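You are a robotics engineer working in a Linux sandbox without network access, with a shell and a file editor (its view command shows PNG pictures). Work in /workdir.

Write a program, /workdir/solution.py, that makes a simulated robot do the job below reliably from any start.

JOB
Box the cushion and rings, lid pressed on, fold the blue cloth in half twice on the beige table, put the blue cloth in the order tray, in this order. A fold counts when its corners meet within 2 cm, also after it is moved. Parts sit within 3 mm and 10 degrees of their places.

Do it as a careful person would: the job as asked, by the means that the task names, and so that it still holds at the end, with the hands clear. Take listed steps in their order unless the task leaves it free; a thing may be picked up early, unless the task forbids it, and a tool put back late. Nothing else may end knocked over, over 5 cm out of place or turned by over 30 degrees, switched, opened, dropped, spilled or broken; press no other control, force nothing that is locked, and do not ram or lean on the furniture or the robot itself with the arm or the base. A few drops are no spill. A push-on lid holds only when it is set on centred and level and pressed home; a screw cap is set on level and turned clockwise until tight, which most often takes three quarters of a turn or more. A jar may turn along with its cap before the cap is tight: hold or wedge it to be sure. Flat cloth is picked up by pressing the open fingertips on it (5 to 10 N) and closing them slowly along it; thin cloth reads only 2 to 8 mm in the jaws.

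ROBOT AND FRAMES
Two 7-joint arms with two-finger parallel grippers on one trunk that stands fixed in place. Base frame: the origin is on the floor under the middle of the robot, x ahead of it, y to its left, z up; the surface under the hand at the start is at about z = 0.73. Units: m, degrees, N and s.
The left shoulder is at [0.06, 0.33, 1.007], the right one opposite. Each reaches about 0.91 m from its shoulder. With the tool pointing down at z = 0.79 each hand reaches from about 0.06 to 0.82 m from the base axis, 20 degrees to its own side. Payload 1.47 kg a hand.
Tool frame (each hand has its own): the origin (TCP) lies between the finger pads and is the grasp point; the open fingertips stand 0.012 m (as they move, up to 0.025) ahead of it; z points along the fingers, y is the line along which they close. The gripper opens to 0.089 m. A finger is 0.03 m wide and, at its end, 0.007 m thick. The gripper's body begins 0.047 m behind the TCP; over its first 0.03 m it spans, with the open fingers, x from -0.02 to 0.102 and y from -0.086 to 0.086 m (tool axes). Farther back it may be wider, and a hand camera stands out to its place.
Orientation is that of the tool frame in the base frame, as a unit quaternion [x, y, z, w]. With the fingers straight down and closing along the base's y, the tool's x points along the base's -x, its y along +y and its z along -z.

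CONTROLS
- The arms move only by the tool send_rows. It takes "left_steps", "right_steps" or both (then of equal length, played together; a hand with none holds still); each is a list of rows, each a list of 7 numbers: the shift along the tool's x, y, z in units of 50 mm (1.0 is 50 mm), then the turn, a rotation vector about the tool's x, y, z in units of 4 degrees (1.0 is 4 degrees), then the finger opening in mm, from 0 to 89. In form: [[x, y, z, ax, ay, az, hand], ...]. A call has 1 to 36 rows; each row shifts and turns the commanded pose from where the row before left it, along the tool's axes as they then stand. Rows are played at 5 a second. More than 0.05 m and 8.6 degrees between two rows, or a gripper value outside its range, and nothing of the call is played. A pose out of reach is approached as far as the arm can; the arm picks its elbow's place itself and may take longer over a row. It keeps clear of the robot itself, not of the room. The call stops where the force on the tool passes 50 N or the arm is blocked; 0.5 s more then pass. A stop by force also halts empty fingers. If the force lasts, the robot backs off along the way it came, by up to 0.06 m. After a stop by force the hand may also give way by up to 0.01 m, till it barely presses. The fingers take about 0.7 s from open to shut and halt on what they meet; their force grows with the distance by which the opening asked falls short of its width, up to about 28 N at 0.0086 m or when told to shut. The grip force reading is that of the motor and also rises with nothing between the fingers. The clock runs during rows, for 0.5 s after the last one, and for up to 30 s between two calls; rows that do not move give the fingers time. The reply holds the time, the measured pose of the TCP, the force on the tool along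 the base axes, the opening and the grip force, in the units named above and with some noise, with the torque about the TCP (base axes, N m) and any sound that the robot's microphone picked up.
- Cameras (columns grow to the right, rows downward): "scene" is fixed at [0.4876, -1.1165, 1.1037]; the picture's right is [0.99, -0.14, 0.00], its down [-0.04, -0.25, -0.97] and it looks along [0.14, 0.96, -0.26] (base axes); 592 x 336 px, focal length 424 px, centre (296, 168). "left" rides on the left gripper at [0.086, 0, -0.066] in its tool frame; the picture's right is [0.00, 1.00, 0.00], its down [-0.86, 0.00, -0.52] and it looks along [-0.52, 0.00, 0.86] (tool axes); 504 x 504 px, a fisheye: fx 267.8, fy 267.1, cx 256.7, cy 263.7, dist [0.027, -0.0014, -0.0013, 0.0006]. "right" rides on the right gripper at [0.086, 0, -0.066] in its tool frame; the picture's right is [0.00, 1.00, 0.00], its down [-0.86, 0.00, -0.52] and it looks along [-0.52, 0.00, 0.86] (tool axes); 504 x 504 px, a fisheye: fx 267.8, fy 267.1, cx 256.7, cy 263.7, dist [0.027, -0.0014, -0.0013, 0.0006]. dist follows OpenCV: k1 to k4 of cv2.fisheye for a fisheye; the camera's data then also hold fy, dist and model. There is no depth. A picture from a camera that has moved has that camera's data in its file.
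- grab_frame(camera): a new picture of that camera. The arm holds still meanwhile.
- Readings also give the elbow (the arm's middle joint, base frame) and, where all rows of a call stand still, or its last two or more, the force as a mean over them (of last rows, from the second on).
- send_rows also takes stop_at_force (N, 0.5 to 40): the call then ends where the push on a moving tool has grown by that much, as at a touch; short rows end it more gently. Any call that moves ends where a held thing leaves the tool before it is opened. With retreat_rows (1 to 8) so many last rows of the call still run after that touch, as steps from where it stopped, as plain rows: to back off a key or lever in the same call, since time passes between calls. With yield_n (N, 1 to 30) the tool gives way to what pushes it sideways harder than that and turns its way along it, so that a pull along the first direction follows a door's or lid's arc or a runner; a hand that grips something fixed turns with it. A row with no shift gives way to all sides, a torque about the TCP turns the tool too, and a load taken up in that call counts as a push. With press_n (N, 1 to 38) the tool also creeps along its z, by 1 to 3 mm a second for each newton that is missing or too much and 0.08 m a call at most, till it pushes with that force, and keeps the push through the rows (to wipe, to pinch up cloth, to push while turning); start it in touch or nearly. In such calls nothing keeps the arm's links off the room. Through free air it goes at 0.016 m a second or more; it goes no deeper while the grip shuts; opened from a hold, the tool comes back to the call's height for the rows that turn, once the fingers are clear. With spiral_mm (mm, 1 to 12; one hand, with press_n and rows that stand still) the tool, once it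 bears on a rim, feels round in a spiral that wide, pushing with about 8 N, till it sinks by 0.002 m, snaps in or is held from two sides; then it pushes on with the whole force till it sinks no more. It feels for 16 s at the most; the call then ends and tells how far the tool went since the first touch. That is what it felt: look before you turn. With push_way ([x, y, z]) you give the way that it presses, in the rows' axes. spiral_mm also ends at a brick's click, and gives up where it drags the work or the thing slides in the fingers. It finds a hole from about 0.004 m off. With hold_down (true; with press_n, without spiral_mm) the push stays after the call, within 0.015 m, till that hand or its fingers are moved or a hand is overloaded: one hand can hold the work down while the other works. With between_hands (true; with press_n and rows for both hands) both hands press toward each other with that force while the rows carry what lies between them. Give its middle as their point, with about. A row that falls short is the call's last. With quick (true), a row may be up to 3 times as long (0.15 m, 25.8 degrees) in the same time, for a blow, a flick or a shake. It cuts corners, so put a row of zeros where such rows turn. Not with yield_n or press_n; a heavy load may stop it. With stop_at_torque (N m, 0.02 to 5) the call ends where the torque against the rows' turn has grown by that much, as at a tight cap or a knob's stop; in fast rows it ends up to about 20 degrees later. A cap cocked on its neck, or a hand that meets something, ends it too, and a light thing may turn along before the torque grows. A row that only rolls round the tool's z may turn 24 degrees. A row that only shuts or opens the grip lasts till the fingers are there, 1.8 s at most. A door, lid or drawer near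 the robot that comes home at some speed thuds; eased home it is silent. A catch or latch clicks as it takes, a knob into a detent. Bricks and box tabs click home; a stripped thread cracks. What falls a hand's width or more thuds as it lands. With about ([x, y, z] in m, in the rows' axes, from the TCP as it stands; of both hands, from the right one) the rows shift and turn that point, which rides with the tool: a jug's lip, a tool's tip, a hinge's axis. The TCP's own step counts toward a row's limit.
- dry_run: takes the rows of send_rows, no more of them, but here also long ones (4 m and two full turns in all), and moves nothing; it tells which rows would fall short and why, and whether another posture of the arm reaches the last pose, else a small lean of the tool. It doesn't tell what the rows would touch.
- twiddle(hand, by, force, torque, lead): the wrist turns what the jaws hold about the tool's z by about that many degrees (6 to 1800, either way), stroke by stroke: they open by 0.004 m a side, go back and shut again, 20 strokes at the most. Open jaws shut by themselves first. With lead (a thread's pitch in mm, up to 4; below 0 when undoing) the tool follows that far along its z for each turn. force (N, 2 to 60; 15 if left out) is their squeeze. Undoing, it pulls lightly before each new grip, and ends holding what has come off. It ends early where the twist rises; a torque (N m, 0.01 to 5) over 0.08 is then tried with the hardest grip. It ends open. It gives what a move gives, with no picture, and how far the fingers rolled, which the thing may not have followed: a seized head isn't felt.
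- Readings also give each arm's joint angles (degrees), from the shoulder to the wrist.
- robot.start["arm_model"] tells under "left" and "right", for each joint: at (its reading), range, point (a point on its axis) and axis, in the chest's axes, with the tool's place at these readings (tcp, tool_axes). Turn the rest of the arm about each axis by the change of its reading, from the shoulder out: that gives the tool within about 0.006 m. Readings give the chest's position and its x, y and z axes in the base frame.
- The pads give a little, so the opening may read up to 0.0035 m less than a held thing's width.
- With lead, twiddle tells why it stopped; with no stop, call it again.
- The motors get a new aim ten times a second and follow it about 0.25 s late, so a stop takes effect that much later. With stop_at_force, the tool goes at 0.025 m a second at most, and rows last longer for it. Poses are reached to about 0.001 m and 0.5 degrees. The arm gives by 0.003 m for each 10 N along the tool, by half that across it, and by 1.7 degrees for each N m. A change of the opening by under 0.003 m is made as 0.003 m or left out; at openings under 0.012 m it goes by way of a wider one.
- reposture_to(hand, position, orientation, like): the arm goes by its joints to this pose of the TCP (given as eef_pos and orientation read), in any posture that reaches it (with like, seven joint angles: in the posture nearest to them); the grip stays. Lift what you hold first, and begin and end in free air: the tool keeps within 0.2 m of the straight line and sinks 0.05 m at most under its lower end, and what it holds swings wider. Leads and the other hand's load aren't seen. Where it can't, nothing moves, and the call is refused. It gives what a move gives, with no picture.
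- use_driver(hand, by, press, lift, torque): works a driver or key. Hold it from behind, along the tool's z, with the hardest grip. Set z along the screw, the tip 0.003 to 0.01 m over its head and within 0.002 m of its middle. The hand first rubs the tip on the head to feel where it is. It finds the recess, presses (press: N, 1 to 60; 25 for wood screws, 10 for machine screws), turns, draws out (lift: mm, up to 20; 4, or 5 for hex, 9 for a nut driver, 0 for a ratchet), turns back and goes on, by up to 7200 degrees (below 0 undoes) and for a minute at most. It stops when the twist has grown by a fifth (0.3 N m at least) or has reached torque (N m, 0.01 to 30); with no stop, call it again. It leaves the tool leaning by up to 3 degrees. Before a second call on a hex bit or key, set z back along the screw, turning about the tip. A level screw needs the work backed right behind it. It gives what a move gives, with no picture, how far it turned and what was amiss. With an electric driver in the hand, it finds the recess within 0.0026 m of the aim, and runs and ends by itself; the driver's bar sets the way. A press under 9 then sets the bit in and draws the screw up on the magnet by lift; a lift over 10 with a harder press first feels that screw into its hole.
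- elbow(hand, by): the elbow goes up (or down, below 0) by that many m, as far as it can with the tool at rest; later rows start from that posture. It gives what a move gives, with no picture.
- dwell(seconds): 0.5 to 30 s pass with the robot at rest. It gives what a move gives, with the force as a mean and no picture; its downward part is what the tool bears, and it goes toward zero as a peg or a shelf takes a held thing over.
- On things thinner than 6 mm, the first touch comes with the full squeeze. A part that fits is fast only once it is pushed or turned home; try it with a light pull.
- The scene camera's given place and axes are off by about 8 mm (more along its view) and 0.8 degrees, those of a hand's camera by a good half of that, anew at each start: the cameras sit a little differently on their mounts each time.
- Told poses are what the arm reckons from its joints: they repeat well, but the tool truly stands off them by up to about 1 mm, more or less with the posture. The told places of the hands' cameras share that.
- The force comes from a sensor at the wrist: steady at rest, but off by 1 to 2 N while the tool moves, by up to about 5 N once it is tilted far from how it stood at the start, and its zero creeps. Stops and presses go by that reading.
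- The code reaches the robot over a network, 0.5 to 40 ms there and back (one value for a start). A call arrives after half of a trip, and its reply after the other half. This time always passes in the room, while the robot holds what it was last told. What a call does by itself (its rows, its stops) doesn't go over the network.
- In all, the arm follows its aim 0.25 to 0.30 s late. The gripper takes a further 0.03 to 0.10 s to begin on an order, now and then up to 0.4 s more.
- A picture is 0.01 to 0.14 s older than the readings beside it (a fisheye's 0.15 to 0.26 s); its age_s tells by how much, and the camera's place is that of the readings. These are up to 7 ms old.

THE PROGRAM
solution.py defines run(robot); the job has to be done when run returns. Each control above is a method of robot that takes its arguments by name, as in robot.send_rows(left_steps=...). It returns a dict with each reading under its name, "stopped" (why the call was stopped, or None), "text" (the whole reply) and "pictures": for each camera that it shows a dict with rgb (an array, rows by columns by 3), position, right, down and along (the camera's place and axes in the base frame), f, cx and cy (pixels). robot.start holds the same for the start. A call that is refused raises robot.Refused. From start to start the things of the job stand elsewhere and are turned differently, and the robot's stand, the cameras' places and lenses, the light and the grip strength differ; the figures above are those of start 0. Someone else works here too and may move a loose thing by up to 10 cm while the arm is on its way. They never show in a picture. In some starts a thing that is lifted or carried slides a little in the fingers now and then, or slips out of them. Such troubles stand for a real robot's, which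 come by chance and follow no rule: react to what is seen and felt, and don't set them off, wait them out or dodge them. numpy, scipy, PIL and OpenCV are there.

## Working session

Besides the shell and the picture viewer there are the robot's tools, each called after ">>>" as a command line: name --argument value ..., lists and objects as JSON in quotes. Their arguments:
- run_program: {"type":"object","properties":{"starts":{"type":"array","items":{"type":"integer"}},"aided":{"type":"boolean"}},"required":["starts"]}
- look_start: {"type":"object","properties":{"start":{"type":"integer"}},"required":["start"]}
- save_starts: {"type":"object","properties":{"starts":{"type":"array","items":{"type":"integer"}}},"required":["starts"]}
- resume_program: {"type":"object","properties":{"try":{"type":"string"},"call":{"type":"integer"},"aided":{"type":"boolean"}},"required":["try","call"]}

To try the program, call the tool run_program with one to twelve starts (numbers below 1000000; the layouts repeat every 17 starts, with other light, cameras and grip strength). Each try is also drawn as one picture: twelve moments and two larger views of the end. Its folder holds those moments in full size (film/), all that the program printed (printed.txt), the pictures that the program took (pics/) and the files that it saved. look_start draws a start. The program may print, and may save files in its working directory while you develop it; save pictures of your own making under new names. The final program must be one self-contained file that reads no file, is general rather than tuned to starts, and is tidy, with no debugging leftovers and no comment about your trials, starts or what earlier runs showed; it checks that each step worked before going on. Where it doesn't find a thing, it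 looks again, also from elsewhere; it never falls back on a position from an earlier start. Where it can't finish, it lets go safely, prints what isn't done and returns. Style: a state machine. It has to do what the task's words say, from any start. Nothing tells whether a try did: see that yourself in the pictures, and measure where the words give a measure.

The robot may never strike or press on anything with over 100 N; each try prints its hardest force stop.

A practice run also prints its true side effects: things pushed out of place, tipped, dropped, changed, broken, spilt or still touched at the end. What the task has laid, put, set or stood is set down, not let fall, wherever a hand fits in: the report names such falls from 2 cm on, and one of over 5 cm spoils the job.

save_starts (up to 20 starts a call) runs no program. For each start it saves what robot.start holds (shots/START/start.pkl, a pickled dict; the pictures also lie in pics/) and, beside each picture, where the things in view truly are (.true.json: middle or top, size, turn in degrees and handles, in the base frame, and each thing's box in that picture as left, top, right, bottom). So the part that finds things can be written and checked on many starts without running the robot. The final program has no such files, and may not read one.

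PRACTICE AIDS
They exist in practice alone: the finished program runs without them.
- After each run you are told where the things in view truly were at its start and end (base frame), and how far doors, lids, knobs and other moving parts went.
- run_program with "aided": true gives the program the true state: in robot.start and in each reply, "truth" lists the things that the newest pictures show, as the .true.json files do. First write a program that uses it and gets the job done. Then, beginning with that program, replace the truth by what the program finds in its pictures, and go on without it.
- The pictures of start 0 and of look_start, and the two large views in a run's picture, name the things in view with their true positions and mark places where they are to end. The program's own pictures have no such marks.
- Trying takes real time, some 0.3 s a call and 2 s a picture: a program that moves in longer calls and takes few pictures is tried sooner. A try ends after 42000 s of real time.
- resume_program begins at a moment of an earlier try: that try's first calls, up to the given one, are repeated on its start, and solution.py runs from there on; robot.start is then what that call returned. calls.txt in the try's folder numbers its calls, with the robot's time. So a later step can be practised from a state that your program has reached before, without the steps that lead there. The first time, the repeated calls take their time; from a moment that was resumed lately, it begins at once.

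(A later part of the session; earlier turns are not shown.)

```bash
cd /workdir && cat dev/folding.py
```

```text
# --------------------------------------------------------------------------
# Spreading, folding and delivering the cloth
# --------------------------------------------------------------------------

def leaning(hand, tips, yaw, way, most, farthest):
    """The pose with the shut fingertips at a point, leaning one way only as far as the reach needs."""
    for degrees in range(0, most + 1, 2):
        pose = tilted(tips, yaw, way, degrees)
        if in_reach(hand, pose, farthest):
            return pose
    return None


def tilted(tips, yaw, way, degrees):
    """The pose with the shut fingertips at a point and the fingers slanting towards a heading."""
    pose = Pose(tips, yaw, np.radians(degrees) * np.cross(-UP, at(direction(way), 0)))
    return pose.shifted(-tip_reach(0) * pose.R[:, 2])


def reaching(hand, tips, yaw):
    outward = heading(np.asarray(tips)[:2] - SHOULDER[hand])
    pose = leaning(hand, tips, yaw, outward, 70, 0.615)
    if pose is None:
        raise Trouble(f"the {hand} hand cannot reach its place")
    return pose


def pinching(hand, tips, yaw):
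    """Like reaching, but with both fingertips at one height wherever that can be done."""
    outward = heading(np.asarray(tips)[:2] - SHOULDER[hand])
    return leaning(hand, tips, yaw, nearest_angle(yaw, outward, 180), 20, 0.63) or reaching(hand, tips, yaw)


class Grip:
    """A place where a hand pinches up a pleat, and the heading of that pleat into the cloth."""

    def __init__(self, xy, inward):
        self.xy, self.inward = np.asarray(xy, float), float(inward)

    @classmethod
    def near(cls, point, inward, inset):
        return cls(point + inset * inward, heading(inward))


class Folding:
    """Both hands' work on the cloth."""

    CLEAR_Z = TABLE_Z + 0.11
    ASIDE = Pose((0.42, 0.37, 1.03), 180)
    SIDE = {"left": 1, "right": -1}

    def __init__(self, cell):
        self.cell, self.rig = cell, cell.rig
        self.held = {}
        self.opening = 40
        self.lane = None
        self.outline = None
        self.avoid = None
        self.openings = 0
        self.folds = 0
        self.calibrated = self.smoothed = False

    # ---- looking ----

    def tips(self, hand):
        pose = self.rig.pose(hand)
        return pose.p + tip_reach(0) * pose.R[:, 2]

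    def go(self, paths, **options):
        for hand in paths:
            self.rig.lift_elbow(hand)
        if not self.rig.follow(paths, **options):
            raise Trouble(self.rig.reading["stopped"] or "a hand cannot reach its place")

    def withdraw(self, goals, **options):
        """Takes empty hands up and over to these poses."""
        for hand in goals:
            self.cell.rise(hand)
        for _ in range(2):
            for hand in goals:
                self.rig.lift_elbow(hand)
            arrived = self.rig.follow({hand: [goal] for hand, goal in goals.items()}, **options)
            for hand in goals:
                if self.rig.pose(hand).p[2] > 0.95:
                    self.rig.unwind(hand)
            if arrived:
                return
        raise Trouble("a hand cannot reach its place")

    def find_tray(self):
        """Finds the tray with the left hand's camera; gives the view that shows it."""
        places = [self.cell.tray.middle] if self.cell.tray else []
        for x, y in places + [(0.45, 0.36), (0.53, 0.40), (0.38, 0.28), (0.55, 0.22)]:
            self.withdraw({"left": reaching("left", (x - 0.02, y - 0.02, 1.01), 180), "right": Cell.PARK["right"]},
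                          jaw=60, rest=2)
            view = self.cell.look("left")
            tray = spot_tray(view, Grid(view.p, 0.36, 0.0015))
            if tray:
                self.cell.tray = tray
                return view
        raise Trouble("the tray was not found")

    def observe(self):
        """The cloth's outline, from over the lane, or from over the tray if it lies there."""
        over = self.lane + (0.16, 0)
        for shift in ((0, 0), (0.12, 0), (0, -0.18), (-0.05, 0.1)):
            goals = {"right": reaching("right", at(over + (-0.02, -0.08) + shift, 1.0), 180)}
            self.withdraw(goals if self.held else {**goals, "left": self.ASIDE}, rest=2)
            outline = Outline(self.cell.look(), over)
            if not self.held and (not outline.found or self.cell.tray.distance(outline.centre) < 0):
                outline = Outline(self.find_tray(), self.cell.tray.middle)
            if outline.found:
                return outline
        raise Trouble("the cloth was not found")

    def sight(self, corners, z):
        """Takes each hand's camera over a corner, given as a guess and its outward heading, and finds it."""
        poses = {hand: reaching(hand, at(xy - 0.055 * direction(outward), TABLE_Z + 0.07),
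                                nearest_angle(outward + 180, mid_yaw(hand, xy)))
                 for hand, (xy, outward) in corners.items()}
        self.withdraw(poses, jaw=20, rest=2)
        found = {hand: close_corner(self.cell.look(hand), *corners[hand], z) for hand in corners}
        if any(xy is None for xy in found.values()):
            raise Trouble("a corner of the cloth does not show clearly")
        return found

    def calibrate(self, corner, outward):
        """Finds the left camera's mounting error by looking at a flat corner from all round."""
        views, sightings, z = [], [], TABLE_Z + 0.003
        for yaw, height in ((90, 0.07), (150, 0.13), (210, 0.07), (270, 0.07), (270, 0.13)):
            self.go({"left": [reaching("left", at(corner + 0.05 * direction(yaw), TABLE_Z + height), yaw)]}, jaw=20, rest=2)
            view = self.cell.look("left")
            found = close_corner(view, corner, outward, z)
            if found is not None:
                views.append(view)
                sightings.append(found)
        if len(views) < 4:
            raise Trouble("the left camera could not be calibrated")
        self.cell.mounts["left"], self.calibrated = mount_from_point(views, sightings, z), True

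    # ---- handling ----

    def wrist_yaw(self, hand, grip, turn):
        """Of the two yaws that fit a grip, the one that leaves the wrist more room for a turn."""
        middle = mid_yaw(hand, grip.xy)
        yaws = [nearest_angle(grip.inward + side, middle) for side in (0, 180)]
        return min(yaws, key=lambda yaw: max(abs(yaw - middle), abs(yaw + turn - middle)))

    def stroke(self, jaws, drifts, force):
        """Takes the jaws through these openings with the fingertips pressed down, while the hands drift."""
        rows = {}
        for hand, drift in drifts.items():
            openings = np.array([self.rig.jaw[hand], *jaws])
            shares = np.abs(np.diff(openings)) / np.ptp(openings)
            sinks = -np.diff([tip_reach(opening / 1000) for opening in openings])
            shift = self.rig.pose(hand).R.T @ at(drift, 0)
            rows[hand] = [[*(share * shift + sink * UP) / 0.05, 0, 0, 0, jaw]
                          for share, sink, jaw in zip(shares, sinks, jaws)]
        self.rig.send(rows, press_n=force)

    def touch(self, poses, force):
        """Lowers the fingertips to these poses, or till they touch, and presses."""
        for hand, pose in poses.items():
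            sink = tip_reach(0) - tip_reach(self.rig.jaw[hand] / 1000)
            self.rig.move(hand, pose.shifted(-sink * UP), step=0.012, stop_at_force=0.6 * force)
        self.rig.press(poses, force, 3)

    def pinch(self, places, yaws, opening, force=10, sweep=None):
        """Presses the open fingertips evenly on the cloth and draws them together.

        With a heading to sweep along, the finger on that side stays where it is.
        """
        rig, self.opening = self.rig, opening
        down = {hand: pinching(hand, at(xy, TABLE_Z + 0.001), yaws[hand]) for hand, xy in places.items()}
        self.go({hand: [reaching(hand, at(xy, self.CLEAR_Z), yaws[hand]), down[hand].shifted(0.04 * UP)]
                 for hand, xy in places.items()}, jaw=opening)
        self.touch(down, force)
        rig.press(places, force, 4, yield_n=1)
        drift = np.zeros(2) if sweep is None else opening / 2000 * direction(sweep)
        self.stroke([*np.linspace(opening, 13, round((opening - 13) / 4.5) + 1)[1:], 0, 0],
                    dict.fromkeys(places, drift), force)
        self.held.update(dict.fromkeys(places, 0.0))
        self.go({hand: [rig.pose(hand).shifted(0.015 * UP)] for hand in places}, step=0.008, rest=1)
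        self.check_holds()

    def take_pleats(self, grips, turns):
        yaws = {hand: self.wrist_yaw(hand, grip, turns[hand]) for hand, grip in grips.items()}
        self.pinch({hand: grip.xy for hand, grip in grips.items()}, yaws, 40)
        self.held.update({hand: yaws[hand] - grip.inward for hand, grip in grips.items()})

    def check_holds(self):
        if not all(self.rig.width(hand) > 0.0015 for hand in self.held):
            raise Trouble("the cloth is not between the fingers")

    def let_go(self, hands):
        """Lowers the pleats to the table and strokes them open."""
        rig = self.rig
        for hand in hands:
            rig.move(hand, rig.pose(hand).shifted((TABLE_Z - 0.004 - self.tips(hand)[2]) * UP),
                     step=0.005, stop_at_force=2.5)
            rig.move(hand, rig.pose(hand).shifted(0.002 * UP))
        rig.set_jaws(hands, 13)
        self.stroke(np.linspace(13, min(self.opening + 12, 70), 8)[1:], dict.fromkeys(hands, (0, 0)), 5)
        for hand in hands:
            del self.held[hand]
        rig.follow({hand: [rig.pose(hand).at_height(Cell.TRAVEL_Z)] for hand in hands}, step=0.025)

    def yaws_for(self, inwards):
        """The yaws at which the held pleats point these ways, as far as the wrists turn."""
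        yaws = {}
        for hand, inward in inwards.items():
            now, middle = self.rig.pose(hand).yaw, mid_yaw(hand, self.lane + (0.2, 0))
            yaws[hand] = np.clip(nearest_angle(inward + self.held[hand], now), middle - 150, middle + 150)
        return yaws

    def stance(self, middle, z, span, across, yaws):
        """Both hands' poses at the ends of a level line, or the one hand's at its middle."""
        side = {"left": 0.5, "right": -0.5}
        return {hand: reaching(hand, at(middle + side[hand] * span * direction(across), z), yaw)
                for hand, yaw in yaws.items()}

    def play(self, stances, **options):
        self.go({hand: [stance[hand] for stance in stances] for hand in stances[0]}, **options)

    def hang(self, middle, length, yaws):
        """Lifts the cloth clear of the table and takes it to a place; gives the hands' span."""
        tips = [self.tips(hand)[:2] for hand in sorted(yaws)]
        start, line = np.mean(tips, axis=0), tips[0] - tips[-1]
        span, across = np.linalg.norm(line), nearest_angle(heading(line), 90)
        now = {hand: self.rig.pose(hand).yaw for hand in yaws}
        self.play([self.stance(start + share * (middle - start),
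                               TABLE_Z + np.interp(share, [0, 0.5], [0.4 * length, length + 0.045]),
                               span, across + share * (90 - across),
                               {hand: now[hand] + share * (yaws[hand] - now[hand]) for hand in yaws})
                   for share in np.linspace(0, 1, 7)], step=0.035, rest=3)
        self.check_holds()
        return span

    def stretch(self, middle, span, yaws):
        """Draws the hands apart till the cloth between them is taut; gives their span."""
        z = self.tips("left")[2]

        def tension():
            return (self.rig.force("right") - self.rig.force("left"))[1] / 2

        for _ in range(12):
            before, span = tension(), span + 0.01
            self.play([self.stance(middle, z, span, 90, yaws)], rest=3)
            if tension() > before + 0.4:
                break
        return span - 0.005

    def lay(self, end, way, length, inwards, rim=0.0):
        """Hangs the cloth up and trails it down, over a rim if need be, the hands moving one way to an end."""
        yaws, way, run = self.yaws_for(inwards), direction(way), length + 0.09
        self.smoothed = False
        span = self.hang(end - run * way, length + rim, yaws)
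        if len(yaws) == 2:
            span = self.stretch(end - run * way, span, yaws)
        track = ((run, length + 0.015 + rim), (run - 0.07, length - 0.025 + rim / 2),
                 (0.025, 0.018 + rim / 4), (0, 0.014 + rim / 4))
        self.play([self.stance(end - to_go * way, TABLE_Z + height, span, 90, yaws) for to_go, height in track],
                  step=0.028)
        self.check_holds()

    def faces_out(self, grips):
        """Whether the cloth, held by these corners, has to be trailed away from the robot."""
        left = grips["left"].xy if "left" in grips else self.tips("left")[:2]
        return bool(direction(grips["right"].inward - 90) @ (left - grips["right"].xy) > 0)

    def spread(self, grips):
        """Hangs the cloth by two neighbouring corners and trails it out flat."""
        outward = self.faces_out(grips)
        inwards = {"left": -135, "right": 135} if outward else {"left": -45, "right": 45}
        self.take_pleats(grips, {hand: nearest_angle(inwards[hand] - grip.inward, 0) for hand, grip in grips.items()})
        self.lay(self.lane + (0.31 if outward else 0.02, 0), 0 if outward else 180, 0.275, inwards)
        self.let_go(["left", "right"])

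    def free_hands(self):
        """Lays down whatever the hands still hold."""
        if self.held:
            self.let_go(list(self.held))

    # ---- states ----

    def find_lane(self):
        """Finds the near end of the free lane between the tray and the board."""
        cell = self.cell
        self.find_tray()
        left, right = cell.tray.corners[:, 1].min(), cell.board.corners[:, 1].max()
        self.lane = np.array([max(cell.table.corner[0] + 0.08, 0.33), min((left + right) / 2, left - 0.18)])
        return "size up"

    def size_up(self):
        """Checks what the last step made of the cloth, and chooses the next."""
        self.outline = self.observe()
        quad = Quad(self.outline)
        if self.folds == 2 and quad.measures(0.157, 0.157, 0.02):
            return "deliver"
        if self.folds == 1 and quad.measures(0.155, 0.31, 0.025):
            return "second fold"
        if self.folds:
            self.folds, self.avoid = 0, quad.corners[3]
        if quad.measures(0.305, 0.305, 0.025):
            return "first fold"
        if self.outline.cover > 0.85 and quad.measures(0.305, 0.305, 0.04, 0.06):
            return "turn over" if self.smoothed else "smooth"
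        return "turn out" if self.outline.cover > 0.62 and self.outline.hems() else "draw out"

    def draw_out(self):
        """Hangs the cloth by a corner and trails it out along its diagonal."""
        outline, tips = self.outline, self.outline.rim[::3]
        if self.avoid is None:
            order = np.argsort(np.linalg.norm(tips - SHOULDER["left"], axis=1))
        else:
            order = np.argsort(-np.linalg.norm(tips - self.avoid, axis=1))
        grips = (Grip.near(tip, outline.inward(tip), 0.027) for tip in tips[order])
        grip = next((grip for grip in grips if abs(self.cell.tray.distance(grip.xy)) > 0.035), None)
        if grip is None:
            raise Trouble("the tray's rim is in the fingers' way")
        self.avoid, self.openings = None, 0
        self.withdraw({"right": Cell.PARK["right"]})
        self.take_pleats({"left": grip}, {"left": nearest_angle(-40, grip.inward) - grip.inward})
        self.lay(self.lane + (0.01, 0.13), 140, 0.385, {"left": -40})
        return "open"

    def open_out(self):
        """With one corner in the left hand, takes a neighbouring corner, or brings one to light."""
        if not self.held:
            return "size up"
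        outline, held = self.observe(), self.tips("left")[:2]
        self.check_holds()
        neighbours = [corner for corner in outline.corners
                      if corner.clean and 0.245 < np.linalg.norm(corner.p - held) < 0.31
                      and max(leg.way @ unit(held - corner.p) for leg in corner.legs) > 0.95]
        if neighbours:
            corner = max(neighbours, key=lambda corner: min(leg.length for leg in corner.legs))
            self.spread({"right": Grip.near(corner.p, corner.inward, 0.028)})
            return "size up"
        self.openings += 1
        if self.openings > 2:
            self.avoid = held
            self.let_go(["left"])
            return "size up"
        tail = outline.farthest(held)
        ring = outline.rim[np.abs(np.linalg.norm(outline.rim - tail, axis=1) - 0.095) < 0.002]
        point = ring[np.argmax(np.linalg.norm(ring - held, axis=1))]
        grip = Grip.near(point, outline.inward(point, 0.03), 0.02)
        turn = nearest_angle(90 - heading(held - grip.xy), 0)
        self.take_pleats({"right": grip}, {"right": turn})
        self.lay(self.lane + (0.02, -0.03), 180, 0.24, {"left": -75, "right": grip.inward + turn})
        self.let_go(["right"])
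        return "open"

    def free_right_hand(self):
        """After a miss of the right hand alone, the left one keeps its corner."""
        if self.rig.width("left") > 0.0015 and self.tips("left")[2] < TABLE_Z + 0.03 and self.openings <= 3:
            self.openings += 0.5
            if "right" in self.held:
                self.let_go(["right"])
        else:
            self.free_hands()

    def turn_out(self):
        """Spreads the cloth anew by the two corners of a side that lies straight."""
        def awkward(grips):
            """Grows with the hands' lean, with a cloth laid away from the robot, and with crossed arms."""
            leans = [np.linalg.norm(pinching(hand, at(grip.xy, TABLE_Z), grip.inward).lean) for hand, grip in grips.items()]
            return sum(leans) + 0.15 * self.faces_out(grips) + 5 * max(0, grips["right"].xy[1] - grips["left"].xy[1])

        choices = [{hand: Grip.near(corner.p, corner.inward, 0.028) for hand, corner in zip(hands, hem)}
                   for hem in self.outline.hems() for hands in (("right", "left"), ("left", "right"))]
        self.spread(min(choices, key=awkward))
        return "size up"

    def square_yaws(self, ways, places):
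        """Yaws at which the jaws close along these headings, with the cameras clear of each other."""
        return {hand: nearest_angle(way + 90, 180 + 45 * self.SIDE[hand] if len(ways) == 2
                                    else mid_yaw(hand, places[hand]), 180) for hand, way in ways.items()}

    def iron(self, ends, ways, length=0.079):
        """Pins the cloth with one finger while the other strokes its top layer out to an edge."""
        rig, yaws = self.rig, self.square_yaws(ways, ends)
        down = {hand: tilted(at(end - length * direction(ways[hand]), TABLE_Z + 0.001), yaws[hand], ways[hand], 2)
                for hand, end in ends.items()}
        self.go({hand: [rig.pose(hand).at_height(pose.p[2] + 0.05), pose.shifted(0.05 * UP)]
                 for hand, pose in down.items()}, jaw=13, step=0.03)
        self.touch(down, 5)
        self.stroke(np.linspace(13, 1000 * length + 10, 11)[1:],
                    {hand: (length / 2 + 0.005) * direction(way) for hand, way in ways.items()}, 5)
        self.go({hand: [rig.pose(hand).shifted(0.05 * UP)] for hand in ends}, step=0.02)

    def drop(self):
        """Opens the jaws a little, for pleats that are held just over the table."""
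        self.rig.set_jaws(self.held, 13)
        self.rig.set_jaws(self.held, 22, 2)
        self.held.clear()

    def fold(self, starts, ends, inset, opening, z):
        """Pinches an edge beside these corners, carries it over on to the opposite corners and strokes it flat."""
        rig, flap = self.rig, opening / 1000 + self.MARGIN
        way = heading(sum(ends[hand] - starts[hand] for hand in starts))
        ahead, inward = direction(way), {hand: direction(way + 90 * self.SIDE[hand]) for hand in starts}
        ways = dict.fromkeys(starts, way)
        yaws = self.square_yaws(ways, starts)
        self.pinch({hand: xy + (flap - opening / 2000) * ahead + inset * inward[hand] for hand, xy in starts.items()},
                   yaws, opening, sweep=way)
        taken = {hand: self.tips(hand)[:2] for hand in starts}

        def carry(*track):
            self.play([{hand: reaching(hand, at(xy + share * (ends[hand] - flap * ahead + inset * inward[hand] - xy),
                                                TABLE_Z + height), yaws[hand]) for hand, xy in taken.items()}
                       for share, height in track], step=0.018, rest=2)
            self.check_holds()

        carry((0.12, 0.05), (0.3, 0.09), (0.5, 0.112), (0.72, 0.093))
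        outward = {hand: way - 45 * self.SIDE[hand] for hand in starts}
        if len(starts) == 2:
            for hand in starts:
                seen = close_corner(self.cell.look(hand), ends[hand], outward[hand], z)
                ends[hand] = ends[hand] if seen is None else seen
        carry((0.9, 0.052), (1, 0.025), (1, z - TABLE_Z + 0.012))
        self.drop()
        self.iron({hand: ends[hand] + inset * inward[hand] for hand in starts}, ways)
        self.iron(ends, outward, 0.06)

    MARGIN = 0.003
    INSET2 = 0.06

    def smooth(self):
        """Strokes all four corners out."""
        quad, self.smoothed = Quad(self.outline), True
        for pair in ({"left": quad.corner(2), "right": quad.corner(1)}, {"left": quad.corner(3), "right": quad.corner(0)}):
            self.withdraw({hand: reaching(hand, at(xy - 0.04 * direction(outward), self.CLEAR_Z), 180 + 45 * self.SIDE[hand])
                           for hand, (xy, outward) in pair.items()}, jaw=13)
            self.iron({hand: xy for hand, (xy, _) in pair.items()}, {hand: outward for hand, (_, outward) in pair.items()})
        return "size up"

    def turn_over(self):
        """Turns the cloth over by its far edge, so that what is tucked under comes to lie on top."""
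        quad = Quad(self.outline)
        way = heading(quad.middles[3] - quad.middles[1])
        places = {hand: quad.corners[k] + 0.028 * direction(way) + 0.05 * direction(way + 90 * self.SIDE[hand])
                  for hand, k in (("left", 2), ("right", 1))}
        ways = dict.fromkeys(places, way)
        self.pinch(places, self.square_yaws(ways, places), 36, sweep=way)
        self.lay(self.lane + (0.045, 0), 180, 0.26, {"left": 270, "right": 90})
        ends = {hand: self.tips(hand)[:2] - (0.04, 0) for hand in places}
        self.drop()
        self.iron(ends, dict.fromkeys(places, 180))
        return "size up"

    def first_fold(self):
        """Folds the far half of the cloth on to the near half."""
        quad, z = Quad(self.outline), TABLE_Z + 0.003
        if not self.calibrated:
            self.calibrate(*quad.corner(2))
        starts = self.sight({"left": quad.corner(2), "right": quad.corner(1)}, z)
        self.fold(starts, {"left": quad.corners[3], "right": quad.corners[0]}, 0.03, 30, z)
        self.folds = 1
        return "size up"

    def second_fold(self):
        """Folds the left half of the strip on to the right half."""
        quad, z = Quad(self.outline), TABLE_Z + 0.006
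        corners = self.sight({"left": quad.corner(3), "right": quad.corner(0)}, z)
        self.withdraw({"right": Cell.PARK["right"]})
        self.fold({"left": corners["left"]}, {"left": corners["right"]}, self.INSET2, 36, z)
        self.folds = 2
        return "size up"

    def slide(self, xy, by):
        """Presses on the folded cloth and shifts it over the table."""
        down = pinching("right", at(xy, TABLE_Z + 0.001), 180)
        self.withdraw({"right": down.shifted(0.05 * UP)}, jaw=70)
        self.touch({"right": down}, 4)
        self.rig.move("right", self.rig.pose("right").shifted(at(by, 0)), step=0.008, press_n=4)

    def deliver(self):
        """Lifts the folded cloth by its four corners, and trails it into the tray along its diagonal."""
        rig, (guess, outward) = self.rig, Quad(self.outline).corner(0)
        corner = self.sight({"right": (guess, outward)}, TABLE_Z + 0.008)["right"]
        if self.cell.board.distance(corner + 0.039 * direction(outward + 135)) < 0.03:
            self.slide(self.outline.centre, (0, 0.04))
            return "size up"
        self.find_tray()
        tray, place = self.cell.tray, corner - 0.027 * direction(outward)
        yaw = nearest_angle(outward, 225)
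        self.pinch({"left": place}, {"left": yaw}, 89, 4)
        if rig.width("left") < 0.004:
            raise Trouble("the fingers have not caught all layers")
        way = nearest_angle(tray.yaw + 45, 135, 90)
        end, back = tray.middle + 0.085 * direction(way), direction(way + 180)
        start = end + 0.26 * back
        self.go({"left": [reaching("left", at(place - 0.03 * direction(outward), TABLE_Z + 0.12), yaw),
                          reaching("left", at((place + start) / 2, TABLE_Z + 0.26), (yaw + way) / 2),
                          reaching("left", at(start, TABLE_Z + 0.26), way)]}, step=0.03, rest=3)
        self.check_holds()
        self.go({"left": [reaching("left", at(end + to_go * back, TABLE_Z + height), way)
                          for to_go, height in ((0.23, 0.21), (0.16, 0.16), (0.02, 0.022), (0, 0.014))]}, step=0.028, rest=1)
        self.let_go(["left"])
        return "inspect"

    def inspect(self):
        self.outline = Outline(self.find_tray(), self.cell.tray.middle)
        if not self.outline.found or self.cell.tray.distance(self.outline.rim).max() > -0.002 \
                or not Quad(self.outline).measures(0.157, 0.157, 0.02):
            raise Trouble("the cloth does not lie folded in the tray")
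        return "done"
```

```bash
cd /workdir && cat dev/motion.py dev/job.py
```

```text
import cv2
import numpy as np
from scipy import ndimage
from scipy.optimize import least_squares
from scipy.spatial.transform import Rotation
from scipy.stats import theilslopes

# --------------------------------------------------------------------------
# Geometry
# --------------------------------------------------------------------------

UP = np.array([0.0, 0.0, 1.0])
TABLE_Z = 0.73
SHOULDER_Z = 1.007
SHOULDER = {"left": np.array([0.06, 0.33]), "right": np.array([0.06, -0.33])}


def rotation(vector):
    return Rotation.from_rotvec(vector).as_matrix()


def rotvec(matrix):
    return Rotation.from_matrix(matrix).as_rotvec()


def turn_z(degrees):
    return rotation(np.radians(degrees) * UP)


def unit(vector):
    vector = np.asarray(vector, float)
    return vector / (np.linalg.norm(vector) + 1e-12)


def heading(vector):
    return float(np.degrees(np.arctan2(vector[1], vector[0])))


def direction(degrees):
    return np.array([np.cos(np.radians(degrees)), np.sin(np.radians(degrees))])


def nearest_angle(angle, to, period=360.0):
    return angle + period * np.round((to - angle) / period)


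def at(xy, z):
    return np.array([xy[0], xy[1], z], float)


def tip_reach(opening):
    """How far the fingertips stand ahead of the TCP at this opening (m)."""
    return float(np.interp(opening, [0.0, 0.02, 0.04, 0.055, 0.07, 0.089],
                           [0.0250, 0.0250, 0.0238, 0.0217, 0.0184, 0.012]))


class Pose:
    """A tool pose: the TCP, the wrist's unwrapped yaw and a lean off the vertical.

    At yaw 180 the camera is on the side away from the robot and the wrist is
    in the middle of its range. The lean is a rotation vector in the base frame.
    """

    FLIP = np.diag([-1.0, 1.0, -1.0])

    def __init__(self, p, yaw, lean=(0.0, 0.0, 0.0)):
        self.p = np.array(p, float)
        self.yaw = float(yaw)
        self.lean = np.array(lean, float)

    @property
    def R(self):
        return rotation(self.lean) @ turn_z(self.yaw) @ self.FLIP

    @classmethod
    def of(cls, p, R, yaw_near):
        axis = np.cross(-UP, R[:, 2])
        lean = unit(axis) * np.arctan2(np.linalg.norm(axis), -R[2, 2])
        level = rotation(-lean) @ R @ cls.FLIP
        return cls(p, nearest_angle(heading(level[:, 0]), yaw_near), lean)

    def shifted(self, by):
        return Pose(self.p + by, self.yaw, self.lean)

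    def at_height(self, z):
        return Pose(at(self.p, z), self.yaw, self.lean)

    def toward(self, other, share):
        return Pose(self.p + share * (other.p - self.p),
                    self.yaw + share * (other.yaw - self.yaw),
                    self.lean + share * (other.lean - self.lean))


def mid_yaw(hand, xy):
    """The yaw at which this hand's wrist is in the middle of its range."""
    return 180.0 + heading(np.asarray(xy)[:2] - SHOULDER[hand])


def in_reach(hand, pose, farthest=0.635):
    """Whether the wrist would be neither too near the shoulder nor too far from it."""
    along = pose.R[:, 2]
    wrist = pose.p - 0.247 * along - at(SHOULDER[hand], SHOULDER_Z)
    wrist -= 0.076 * unit(wrist - (wrist @ along) * along)
    return 0.108 < np.linalg.norm(wrist) < farthest


# --------------------------------------------------------------------------
# Motion
# --------------------------------------------------------------------------

class Trouble(Exception):
    """A step did not work; the state machine decides what comes next."""


class Rig:
    """The two arms, driven by poses in the base frame."""

    def __init__(self, robot):
        self.robot = robot
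        self.reading = robot.start
        self.short = False
        self.sounds = ""
        self.jaw = {hand: 0.0 if self.squeeze(hand) > 3 else min(89.0, 1000 * self.width(hand)) for hand in SHOULDER}

    def pose(self, hand):
        p = self.reading[hand + "_eef_pos"]
        R = Rotation.from_quat(self.reading[hand + "_orientation"]).as_matrix()
        roll = self.reading[hand + "_joint angles"][6]
        return Pose.of(p, R, mid_yaw(hand, p) + (roll if hand == "left" else -roll))

    def width(self, hand):
        return self.reading[hand + "_grip_width"]

    def squeeze(self, hand):
        return self.reading[hand + "_grasp_force"]

    def force(self, hand):
        return np.array(self.reading.get(hand + "_mean force", self.reading[hand + "_contact_force"]))

    @property
    def stopped(self):
        return bool(self.reading["stopped"])

    def send(self, rows, **options):
        steps = {hand + "_steps": [[float(v) for v in row] for row in rows[hand]] for hand in rows}
        self.reading = self.robot.send_rows(**steps, **options)
        self.short = any("out of reach" in key for key in self.reading)
        self.sounds += str(self.reading.get("heard", ""))
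        for hand in rows:
            self.jaw[hand] = rows[hand][-1][6]
        return not (self.stopped or self.short)

    def sample(self, paths, step, turn):
        """Cuts the hands' paths into poses that lie a row apart."""
        now = {hand: self.pose(hand) for hand in paths}
        poses = {hand: [] for hand in paths}
        for goals in zip(*paths.values()):
            goals = dict(zip(paths, goals))
            count = 1
            for hand, goal in goals.items():
                angle = np.hypot(goal.yaw - now[hand].yaw,
                                 np.degrees(np.linalg.norm(goal.lean - now[hand].lean)))
                count = max(count, np.linalg.norm(goal.p - now[hand].p) / step, angle / turn)
            count = int(np.ceil(count))
            for hand, goal in goals.items():
                poses[hand] += [now[hand].toward(goal, (i + 1) / count) for i in range(count)]
            now = goals
        return poses

    def rows(self, hand, poses, jaw=None):
        jaw = self.jaw[hand] if jaw is None else jaw
        rows, last = [], self.pose(hand)
        for pose in poses:
            R = last.R
            rows.append([*(R.T @ (pose.p - last.p) / 0.05),
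                         *(np.degrees(rotvec(R.T @ pose.R)) / 4), jaw])
            last = pose
        return rows

    def follow(self, paths, jaw=None, step=0.045, turn=8.0, rest=0, **options):
        """Plays a list of poses for each hand; False if it was stopped or fell short."""
        poses = self.sample(paths, step, turn)
        for hand in poses:
            poses[hand] += poses[hand][-1:] * rest
        for first in range(0, len(next(iter(poses.values()))), 36):
            rows = {hand: self.rows(hand, poses[hand][first:first + 36], jaw) for hand in poses}
            if not self.send(rows, **options):
                return False
        return True

    def move(self, hand, *poses, **options):
        return self.follow({hand: list(poses)}, **options)

    def unwind(self, hand):
        """Brings an arm whose elbow has swung aside back upright; the hand has to be high up."""
        joints, now = self.reading[hand + "_joint angles"], self.pose(hand)
        if abs(joints[2]) < 50:
            return
        aim = heading(now.p[:2] - SHOULDER[hand]) * (1 if hand == "right" else -1)
        roll = (now.yaw - mid_yaw(hand, now.p)) * (1 if hand == "left" else -1)
        try:
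            self.reading = self.robot.reposture_to(
                hand=hand, position=now.p.tolist(), orientation=Rotation.from_matrix(now.R).as_quat().tolist(),
                like=[aim, 0.0, 0.0, joints[3], 0.0, joints[5], float(np.clip(roll, -170, 170))])
        except self.robot.Refused:
            pass

    def lift_elbow(self, hand):
        """Brings the elbow back over the line from shoulder to hand if it has swung aside."""
        elbow = np.array(self.reading[hand + "_elbow"])[:2] - SHOULDER[hand]
        if abs(elbow @ direction(heading(self.pose(hand).p[:2] - SHOULDER[hand]) + 90)) > 0.08:
            self.reading = self.robot.elbow(hand=hand, by=0.3)

    def set_jaws(self, hands, opening, rows=1, **options):
        """Takes the jaws of these hands to an opening (mm) in so many rows."""
        return self.send({hand: [[0, 0, 0, 0, 0, 0, value] for value in
                                 np.linspace(self.jaw[hand], opening, rows + 1)[1:]]
                          for hand in hands}, **options)

    def press(self, hands, force, rows, **options):
        """Pushes along the tools with this force for so many rows."""
        return self.send({hand: [[0, 0, 0, 0, 0, 0, self.jaw[hand]]] * rows for hand in hands},
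                         press_n=force, **options)

    def shut(self, hand, opening=0.0):
        """Shuts the jaws towards an opening (mm), again if they stall with a weak grip."""
        for _ in range(3):
            self.set_jaws([hand], opening)
            if self.squeeze(hand) > 14 or 1000 * self.width(hand) < opening + 1:
                return
            self.set_jaws([hand], min(89.0, 1000 * self.width(hand) + 4))

    def picture(self, camera):
        self.frame = self.robot.grab_frame(camera=camera)
        return self.frame["pictures"][camera]


# --------------------------------------------------------------------------
# The state machine
# --------------------------------------------------------------------------

class State:
    """A step, how often it may be begun, and what frees the hands and follows when it fails."""

    def __init__(self, step, tries, recover, after_trouble=None):
        self.step, self.tries, self.recover, self.after_trouble = step, tries, recover, after_trouble


class Job:
    def __init__(self, robot):
        self.robot, self.cell = robot, Cell(robot)
        self.boxing, self.folding = boxing, folding = Boxing(self.cell), Folding(self.cell)
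        self.states = {
            "survey": State(boxing.survey, 3, boxing.free_hand),
            "set box": State(boxing.set_box, 8, boxing.free_hand),
            "calibrate": State(boxing.calibrate, 4, boxing.free_hand),
            "cushion": State(boxing.put_cushion, 8, boxing.free_hand),
            "ring": State(boxing.put_ring, 18, boxing.free_hand),
            "lid": State(boxing.put_lid, 8, boxing.free_hand),
            "press": State(boxing.press_lid, 6, boxing.free_hand),
            "lane": State(folding.find_lane, 3, folding.free_hands),
            "size up": State(folding.size_up, 50, folding.free_hands),
            "draw out": State(folding.draw_out, 12, folding.free_hands, "size up"),
            "open": State(folding.open_out, 48, folding.free_right_hand),
            "turn out": State(folding.turn_out, 14, folding.free_hands, "size up"),
            "smooth": State(folding.smooth, 14, folding.free_hands, "size up"),
            "turn over": State(folding.turn_over, 8, folding.free_hands, "size up"),
            "first fold": State(folding.first_fold, 8, folding.free_hands, "size up"),
            "second fold": State(folding.second_fold, 8, folding.free_hands, "size up"),
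            "deliver": State(folding.deliver, 8, folding.free_hands, "size up"),
            "inspect": State(folding.inspect, 8, folding.free_hands, "size up"),
        }

    def attempt(self, step):
        """Runs a step; gives what it returns, or None if it failed."""
        try:
            return step()
        except (Trouble, self.robot.Refused) as trouble:
            print(f"  trouble: {trouble}")
            return None

    def run(self, name="survey"):
        while name != "done" and self.states[name].tries:
            state = self.states[name]
            state.tries -= 1
            print(name)
            following = self.attempt(state.step)
            if following is None:
                self.attempt(state.recover)
            name = following or state.after_trouble or name
        self.attempt(self.folding.free_hands)
        self.attempt(lambda: self.folding.withdraw(Cell.PARK))
        print("done" if name == "done" else f"not done: the step '{name}' and all that follows it")


def run(robot):
    Job(robot).run()
```

```bash
cd /workdir && cat dev/outline.py dev/cell.py dev/camera.py
```

```text
# --------------------------------------------------------------------------
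# The cloth's outline
# --------------------------------------------------------------------------

CLOTH_SIDE = 0.30


def cloth_pixels(view):
    return ((view.blue > 0.21) & (view.green > 0.06) & (view.blue > 0.6 * view.green)).astype(np.float32)


class Leg:
    """The straight stretch of an outline that begins at a vertex."""

    def __init__(self, rim):
        away = np.maximum.accumulate(np.linalg.norm(rim - rim[0], axis=1))
        self.length = 0.05
        for _ in range(4):
            points = rim[(away > 0.008) & (away < max(self.length - 0.008, 0.025))]
            self.origin = points.mean(0)
            self.way = np.linalg.svd(points - self.origin, full_matrices=False)[2][0]
            self.way *= np.sign(self.way @ (self.origin - rim[0]))
            off = np.abs((rim - self.origin) @ [-self.way[1], self.way[0]])
            self.length = away[np.argmax((off > 0.006) & (away > 0.015))]


class Corner:
    """A vertex of the outline, with the straight legs on both its sides."""

    def __init__(self, rim, index):
        rim = np.roll(rim, -index, 0)
        self.p = rim[0]
        self.legs = first, second = Leg(rim), Leg(np.roll(rim[::-1], 1, 0))
        self.inward = unit(first.way + second.way)
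        self.angle = (heading(second.way) - heading(first.way)) % 360
        self.sharp = False
        if 55 < self.angle < 125:
            share = np.linalg.solve(np.stack([first.way, -second.way], 1), second.origin - first.origin)[0]
            meet = first.origin + share * first.way
            away = np.linalg.norm(rim - meet, axis=1)
            self.sharp = away.min() < np.interp(min(first.length, second.length), [0.06, 0.14], [0.009, 0.02])
            if self.sharp:
                self.p = meet if away.min() < 0.009 else rim[np.argmin(away)]

    @property
    def clean(self):
        """Whether it looks like one of the cloth's own corners, lying flat."""
        return self.sharp and abs(self.angle - 90) < 13 and min(leg.length for leg in self.legs) > 0.05


class Outline:
    """The cloth as seen from above. Its rim and its corners run anticlockwise."""

    def __init__(self, view, around):
        grid, z = Grid(around, 0.4, 0.001), TABLE_Z + 0.002
        mask = (grid.warp(view, cloth_pixels(view), z) > 0.5) & (view.table.depth(grid.points(z)) > -0.015)
        mask = ndimage.binary_fill_holes(largest(ndimage.binary_opening(mask, iterations=2)))
        self.cover = mask.sum() * grid.cell ** 2 / CLOTH_SIDE ** 2
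        self.found = self.cover > 0.06
        if not self.found:
            return
        contour = max(cv2.findContours(mask.astype(np.uint8), cv2.RETR_EXTERNAL, cv2.CHAIN_APPROX_NONE)[0], key=len)
        self.rim = grid.to_xy(contour[:, 0])
        self.inside = grid.to_xy(np.argwhere(mask)[::3, ::-1])
        self.centre = self.inside.mean(0)
        vertices = grid.to_xy(cv2.approxPolyDP(contour, 0.004 / grid.cell, True)[:, 0])
        corners = [Corner(self.rim, np.argmin(np.linalg.norm(self.rim - p, axis=1))) for p in vertices]
        self.corners = [corner for corner in corners if corner.angle < 150]

    def inward(self, point, radius=0.045):
        near = self.inside[np.linalg.norm(self.inside - point, axis=1) < radius]
        return unit((near.mean(0) if len(near) else self.centre) - point)

    def farthest(self, point):
        return self.rim[np.argmax(np.linalg.norm(self.rim - point, axis=1))]

    def hems(self):
        """Pairs of clean corners with a straight side of the cloth's length between them."""
        clean = [corner for corner in self.corners if corner.clean]
        return [(a, b) for a in clean for b in clean
                if abs(np.linalg.norm(b.p - a.p) - CLOTH_SIDE) < 0.035 and a.legs[0].way @ unit(b.p - a.p) > 0.98
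                and b.legs[1].way @ unit(a.p - b.p) > 0.98]


class Quad:
    """Four straight sides fitted to an outline, anticlockwise from the near right corner.

    Its flaw is the greatest distance between it and the outline.
    """

    def __init__(self, outline):
        rim = outline.rim
        yaw = nearest_angle(long_side(rim)[3], 0, 90)
        marks = [np.argmax(rim @ direction(yaw + turn)) for turn in (225, 315, 45, 135)]
        normals, offsets = [], []
        for k in range(4):
            side = np.roll(rim, -marks[k], 0)[:max(8, (marks[(k + 1) % 4] - marks[k]) % len(rim))]
            side = side[len(side) // 12:len(side) - len(side) // 12]
            normals.append(np.linalg.svd(side - side.mean(0), full_matrices=False)[2][1])
            offsets.append(normals[-1] @ side.mean(0))
        self.corners = np.array([np.linalg.lstsq([normals[k - 1], normals[k]], [offsets[k - 1], offsets[k]],
                                                 rcond=None)[0] for k in range(4)])
        ends = np.roll(self.corners, -1, 0)
        self.middles, self.sides = (self.corners + ends) / 2, np.linalg.norm(ends - self.corners, axis=1)
        apart = np.linalg.norm(np.linspace(self.corners, ends, 120).reshape(-1, 1, 2) - rim[::2], axis=2)
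        self.flaw = max(apart.min(0).max(), apart.min(1).max())

    def corner(self, k):
        """A corner and its outward heading."""
        return self.corners[k], heading(sum(unit(self.corners[k] - self.corners[(k + step) % 4]) for step in (1, 3)))

    def measures(self, length, width, within, flaw=0.015):
        """Whether it is a rectangle of this size, length along x and width along y."""
        return self.flaw < flaw and np.abs(self.sides - (length, width, length, width)).max() < within


def close_corner(view, guess, outward, z):
    """Where two edges of the cloth meet near a guess, in a view from close by; None if they do not show."""
    cell, axes = 0.0005, np.array([direction(outward - 45), direction(outward + 45)])
    steps = np.arange(-0.09, 0.05, cell)
    points = guess + steps[:, None, None] * axes[0] + steps[None, :, None] * axes[1]
    mask = view.sample(cloth_pixels(view), view.project(np.insert(points, 2, z, axis=2))) > 0.5
    mask = largest(ndimage.binary_opening(mask, iterations=2))
    cells = np.argwhere(mask)
    tip = cells[np.argmax(cells.sum(1))] if len(cells) else np.zeros(2, int)
    if tip.min() < 0.04 / cell or tip.max() > len(steps) - 4:
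        return None
    slopes, offsets = [], []
    for image, end in ((mask, tip[1]), (mask.T, tip[0])):
        along = np.arange(max(0, end - round(0.055 / cell)), end - round(0.008 / cell))
        edge = len(steps) - 0.5 - np.argmax(image[::-1, along], axis=0)
        slope = theilslopes(edge, along)[0]
        offset = np.median(edge - slope * along)
        if abs(slope) > 0.4 or np.median(np.abs(edge - slope * along - offset)) > 0.002 / cell:
            return None
        slopes.append(slope)
        offsets.append(offset)
    return guess + (steps[0] + cell * np.linalg.solve([[1, -slopes[0]], [-slopes[1], 1]], offsets)) @ axes


def mount_from_point(views, sightings, z):
    """The mounting error that makes a camera's sightings of one point agree."""
    pixels = [view.project(at(xy, z)) for view, xy in zip(views, sightings)]
    doubt = spread(4, 4, 4, 0.5, 0.5, 0.5)

    def misses(trial):
        for view in views:
            view.remount(trial * doubt)
        places = np.array([view.on_plane(pixel, z)[:2] for view, pixel in zip(views, pixels)])
        return np.concatenate([(places - places.mean(0)).ravel() / 0.0007, trial])

    return least_squares(misses, np.zeros(6)).x * doubt


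# --------------------------------------------------------------------------
# The work cell: the arms, their cameras and what stands fixed
# --------------------------------------------------------------------------

class Cell:
    TRAVEL_Z = TABLE_Z + 0.105
    PARK = {"left": Pose((0.40, 0.34, 1.03), 180), "right": Pose((0.42, -0.33, 1.03), 180)}

    def __init__(self, robot):
        self.rig = Rig(robot)
        self.mounts = {hand: np.zeros(6) for hand in SHOULDER}
        self.table = Table()
        self.board = None
        self.tray = None

    def look(self, hand="right"):
        """A view from a hand's camera. The table's colour is known as the right one shows it."""
        return View(self.rig.picture(hand), self.mounts[hand], self.table,
                    self.table.colour if hand == "right" else None)

    def rise(self, hand):
        """Lifts an empty hand straight up to a safe height."""
        for _ in range(3):
            now = self.rig.pose(hand)
            if now.p[2] > self.TRAVEL_Z - 0.003 or self.rig.move(hand, now.at_height(self.TRAVEL_Z), step=0.02):
                return

    def travel(self, hand, goal, jaw=None):
        """Goes up to a safe height, across, and down to the goal."""
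        now = self.rig.pose(hand)
        path = [now.at_height(self.TRAVEL_Z)] if now.p[2] < self.TRAVEL_Z - 0.003 else []
        path += [goal.at_height(self.TRAVEL_Z)] if goal.p[2] < self.TRAVEL_Z else []
        if not self.rig.move(hand, *path, goal, jaw=jaw, rest=2):
            raise Trouble(self.rig.reading["stopped"] or f"the {hand} hand cannot reach its place")

    def look_from(self, pose):
        self.travel("right", pose)
        return self.look()


# --------------------------------------------------------------------------
# Cameras and colours
# --------------------------------------------------------------------------

class View:
    """A picture from a hand camera, with the camera's mounting error taken out.

    The error is a shift (m) and a rotation vector, both in the camera's axes.
    Colours are taken against the table's: level is the log of the brightness,
    green that of green over red, and blue that of blue over green.
    """

    def __init__(self, picture, mount, table, colour=None):
        self.table = table
        self.rgb = np.ascontiguousarray(picture["rgb"])
        self.told_p = np.array(picture["position"], float)
        u, _, vt = np.linalg.svd(np.stack([picture[k] for k in ("right", "down", "along")], 1))
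        self.told_R = u @ vt
        self.focal = np.array([picture["f"], picture.get("fy", picture["f"])], float)
        self.centre = np.array([picture["cx"], picture["cy"]], float)
        self.dist = np.array(picture["dist"], float)
        self.remount(mount)
        self.white = self.table_colour()
        if colour is not None:
            self.white = colour * self.white[1] / colour[1]
        self.colour = self.rgb.astype(np.float32) / self.white
        logs = np.log(cv2.GaussianBlur(self.colour, (0, 0), 0.8) + 0.025)
        self.level = logs[..., 1]
        self.green = logs[..., 1] - logs[..., 0]
        self.blue = logs[..., 2] - logs[..., 1]

    def table_colour(self):
        """The bare table's colour: that of the brighter part of what lies under the camera."""
        pixels = Grid(self.p, 0.2, 0.004).warp(self, self.rgb, TABLE_Z).reshape(-1, 3).astype(np.float32)
        return np.median(pixels[pixels.sum(1) >= np.percentile(pixels.sum(1), 70)], axis=0) + 1

    def remount(self, mount):
        self.p = self.told_p + self.told_R @ mount[:3]
        self.R = self.told_R @ rotation(mount[3:])

    def bend(self, angle):
        k, square = self.dist, angle * angle
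        return angle * (1 + square * (k[0] + square * (k[1] + square * (k[2] + square * k[3]))))

    def project(self, points):
        local = (np.asarray(points) - self.p) @ self.R
        radius = np.hypot(local[..., 0], local[..., 1]) + 1e-12
        scale = self.bend(np.arctan2(radius, local[..., 2])) / radius
        return self.centre + self.focal * local[..., :2] * scale[..., None]

    def rays(self, pixels):
        flat = (np.asarray(pixels, float) - self.centre) / self.focal
        radius = np.linalg.norm(flat, axis=-1) + 1e-12
        angle = radius.copy()
        for _ in range(6):
            angle += radius - self.bend(angle)
        local = np.concatenate([flat * (np.sin(angle) / radius)[..., None], np.cos(angle)[..., None]], -1)
        return local @ self.R.T

    def on_plane(self, pixels, z):
        rays = self.rays(pixels)
        return self.p + rays * ((z - self.p[2]) / np.minimum(rays[..., 2], -1e-3))[..., None]

    def sample(self, image, pixels):
        pixels = np.asarray(pixels, np.float32)
        return cv2.remap(image, pixels[..., 0], pixels[..., 1], cv2.INTER_LINEAR)


class Grid:
    """A square raster on a level plane: rows run along x, columns along y."""

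    def __init__(self, centre, half, cell):
        self.cell = cell
        self.size = int(round(2 * half / cell))
        self.origin = np.asarray(centre, float)[:2] - half

    def points(self, z):
        steps = np.arange(self.size) * self.cell
        return np.stack(np.broadcast_arrays(self.origin[0] + steps[:, None], self.origin[1] + steps[None, :], z), -1)

    def to_xy(self, pixels):
        return self.origin + np.asarray(pixels, float)[..., ::-1] * self.cell

    def to_pixels(self, xy):
        return ((np.asarray(xy, float)[..., :2] - self.origin) / self.cell)[..., ::-1]

    def warp(self, view, image, z):
        return view.sample(image, view.project(self.points(z)))

    def shown(self, view, z):
        return self.warp(view, np.ones_like(view.level), z) > 0.99


def flatten(eye, points, z):
    """Where points appear on a level plane, seen from the eye."""
    return eye[:2] + (points[..., :2] - eye[:2]) * ((z - eye[2]) / (points[..., 2] - eye[2]))[..., None]


def blobs(mask):
    labels, count = ndimage.label(mask)
    return [labels == k + 1 for k in range(count)]


def largest(mask):
    labels, count = ndimage.label(mask)
    return labels == 1 + np.argmax(np.bincount(labels.ravel())[1:]) if count else mask


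def bare_table(view, grid):
    """Where the view shows a top of the table's or the board's colour."""
    level, green, blue = (grid.warp(view, image, TABLE_Z) for image in (view.level, view.green, view.blue))
    like = (np.abs(green) < 0.09) & (np.abs(blue - 0.02) < 0.14) & (level > -1.2) & grid.shown(view, TABLE_Z)
    return largest(ndimage.binary_opening(like, iterations=max(1, int(0.005 / grid.cell))))


class Table:
    """The table's colour, and its near and right edges as far as views from high up have shown them."""

    def __init__(self):
        self.colour = None
        self.corner = np.full(2, np.inf)

    def extend(self, view):
        if self.colour is None:
            self.colour = view.white
        grid = Grid(view.p, 0.36, 0.002)
        level, green, blue = (grid.warp(view, image, TABLE_Z) for image in (view.level, view.green, view.blue))
        plain = (np.abs(green) < 0.06) & (np.abs(blue) < 0.08) & (level > -0.6)
        plain = largest(ndimage.binary_opening(plain & grid.shown(view, TABLE_Z), iterations=3))
        if not plain.any():
            return
        for axis in (0, 1):
            count = plain.sum(1 - axis)
            begins = ndimage.median_filter(count, 9) > 0.3 * count.max()
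            self.corner[axis] = min(self.corner[axis], grid.origin[axis] + grid.cell * np.argmax(begins))

    def depth(self, xy):
        """How far points lie inside these edges."""
        return (np.asarray(xy)[..., :2] - self.corner).min(-1)


def on_table(view, grid, z):
    """Where the grid has the table for its background."""
    return view.table.depth(flatten(view.p, grid.points(z), TABLE_Z)) > 0.008
```

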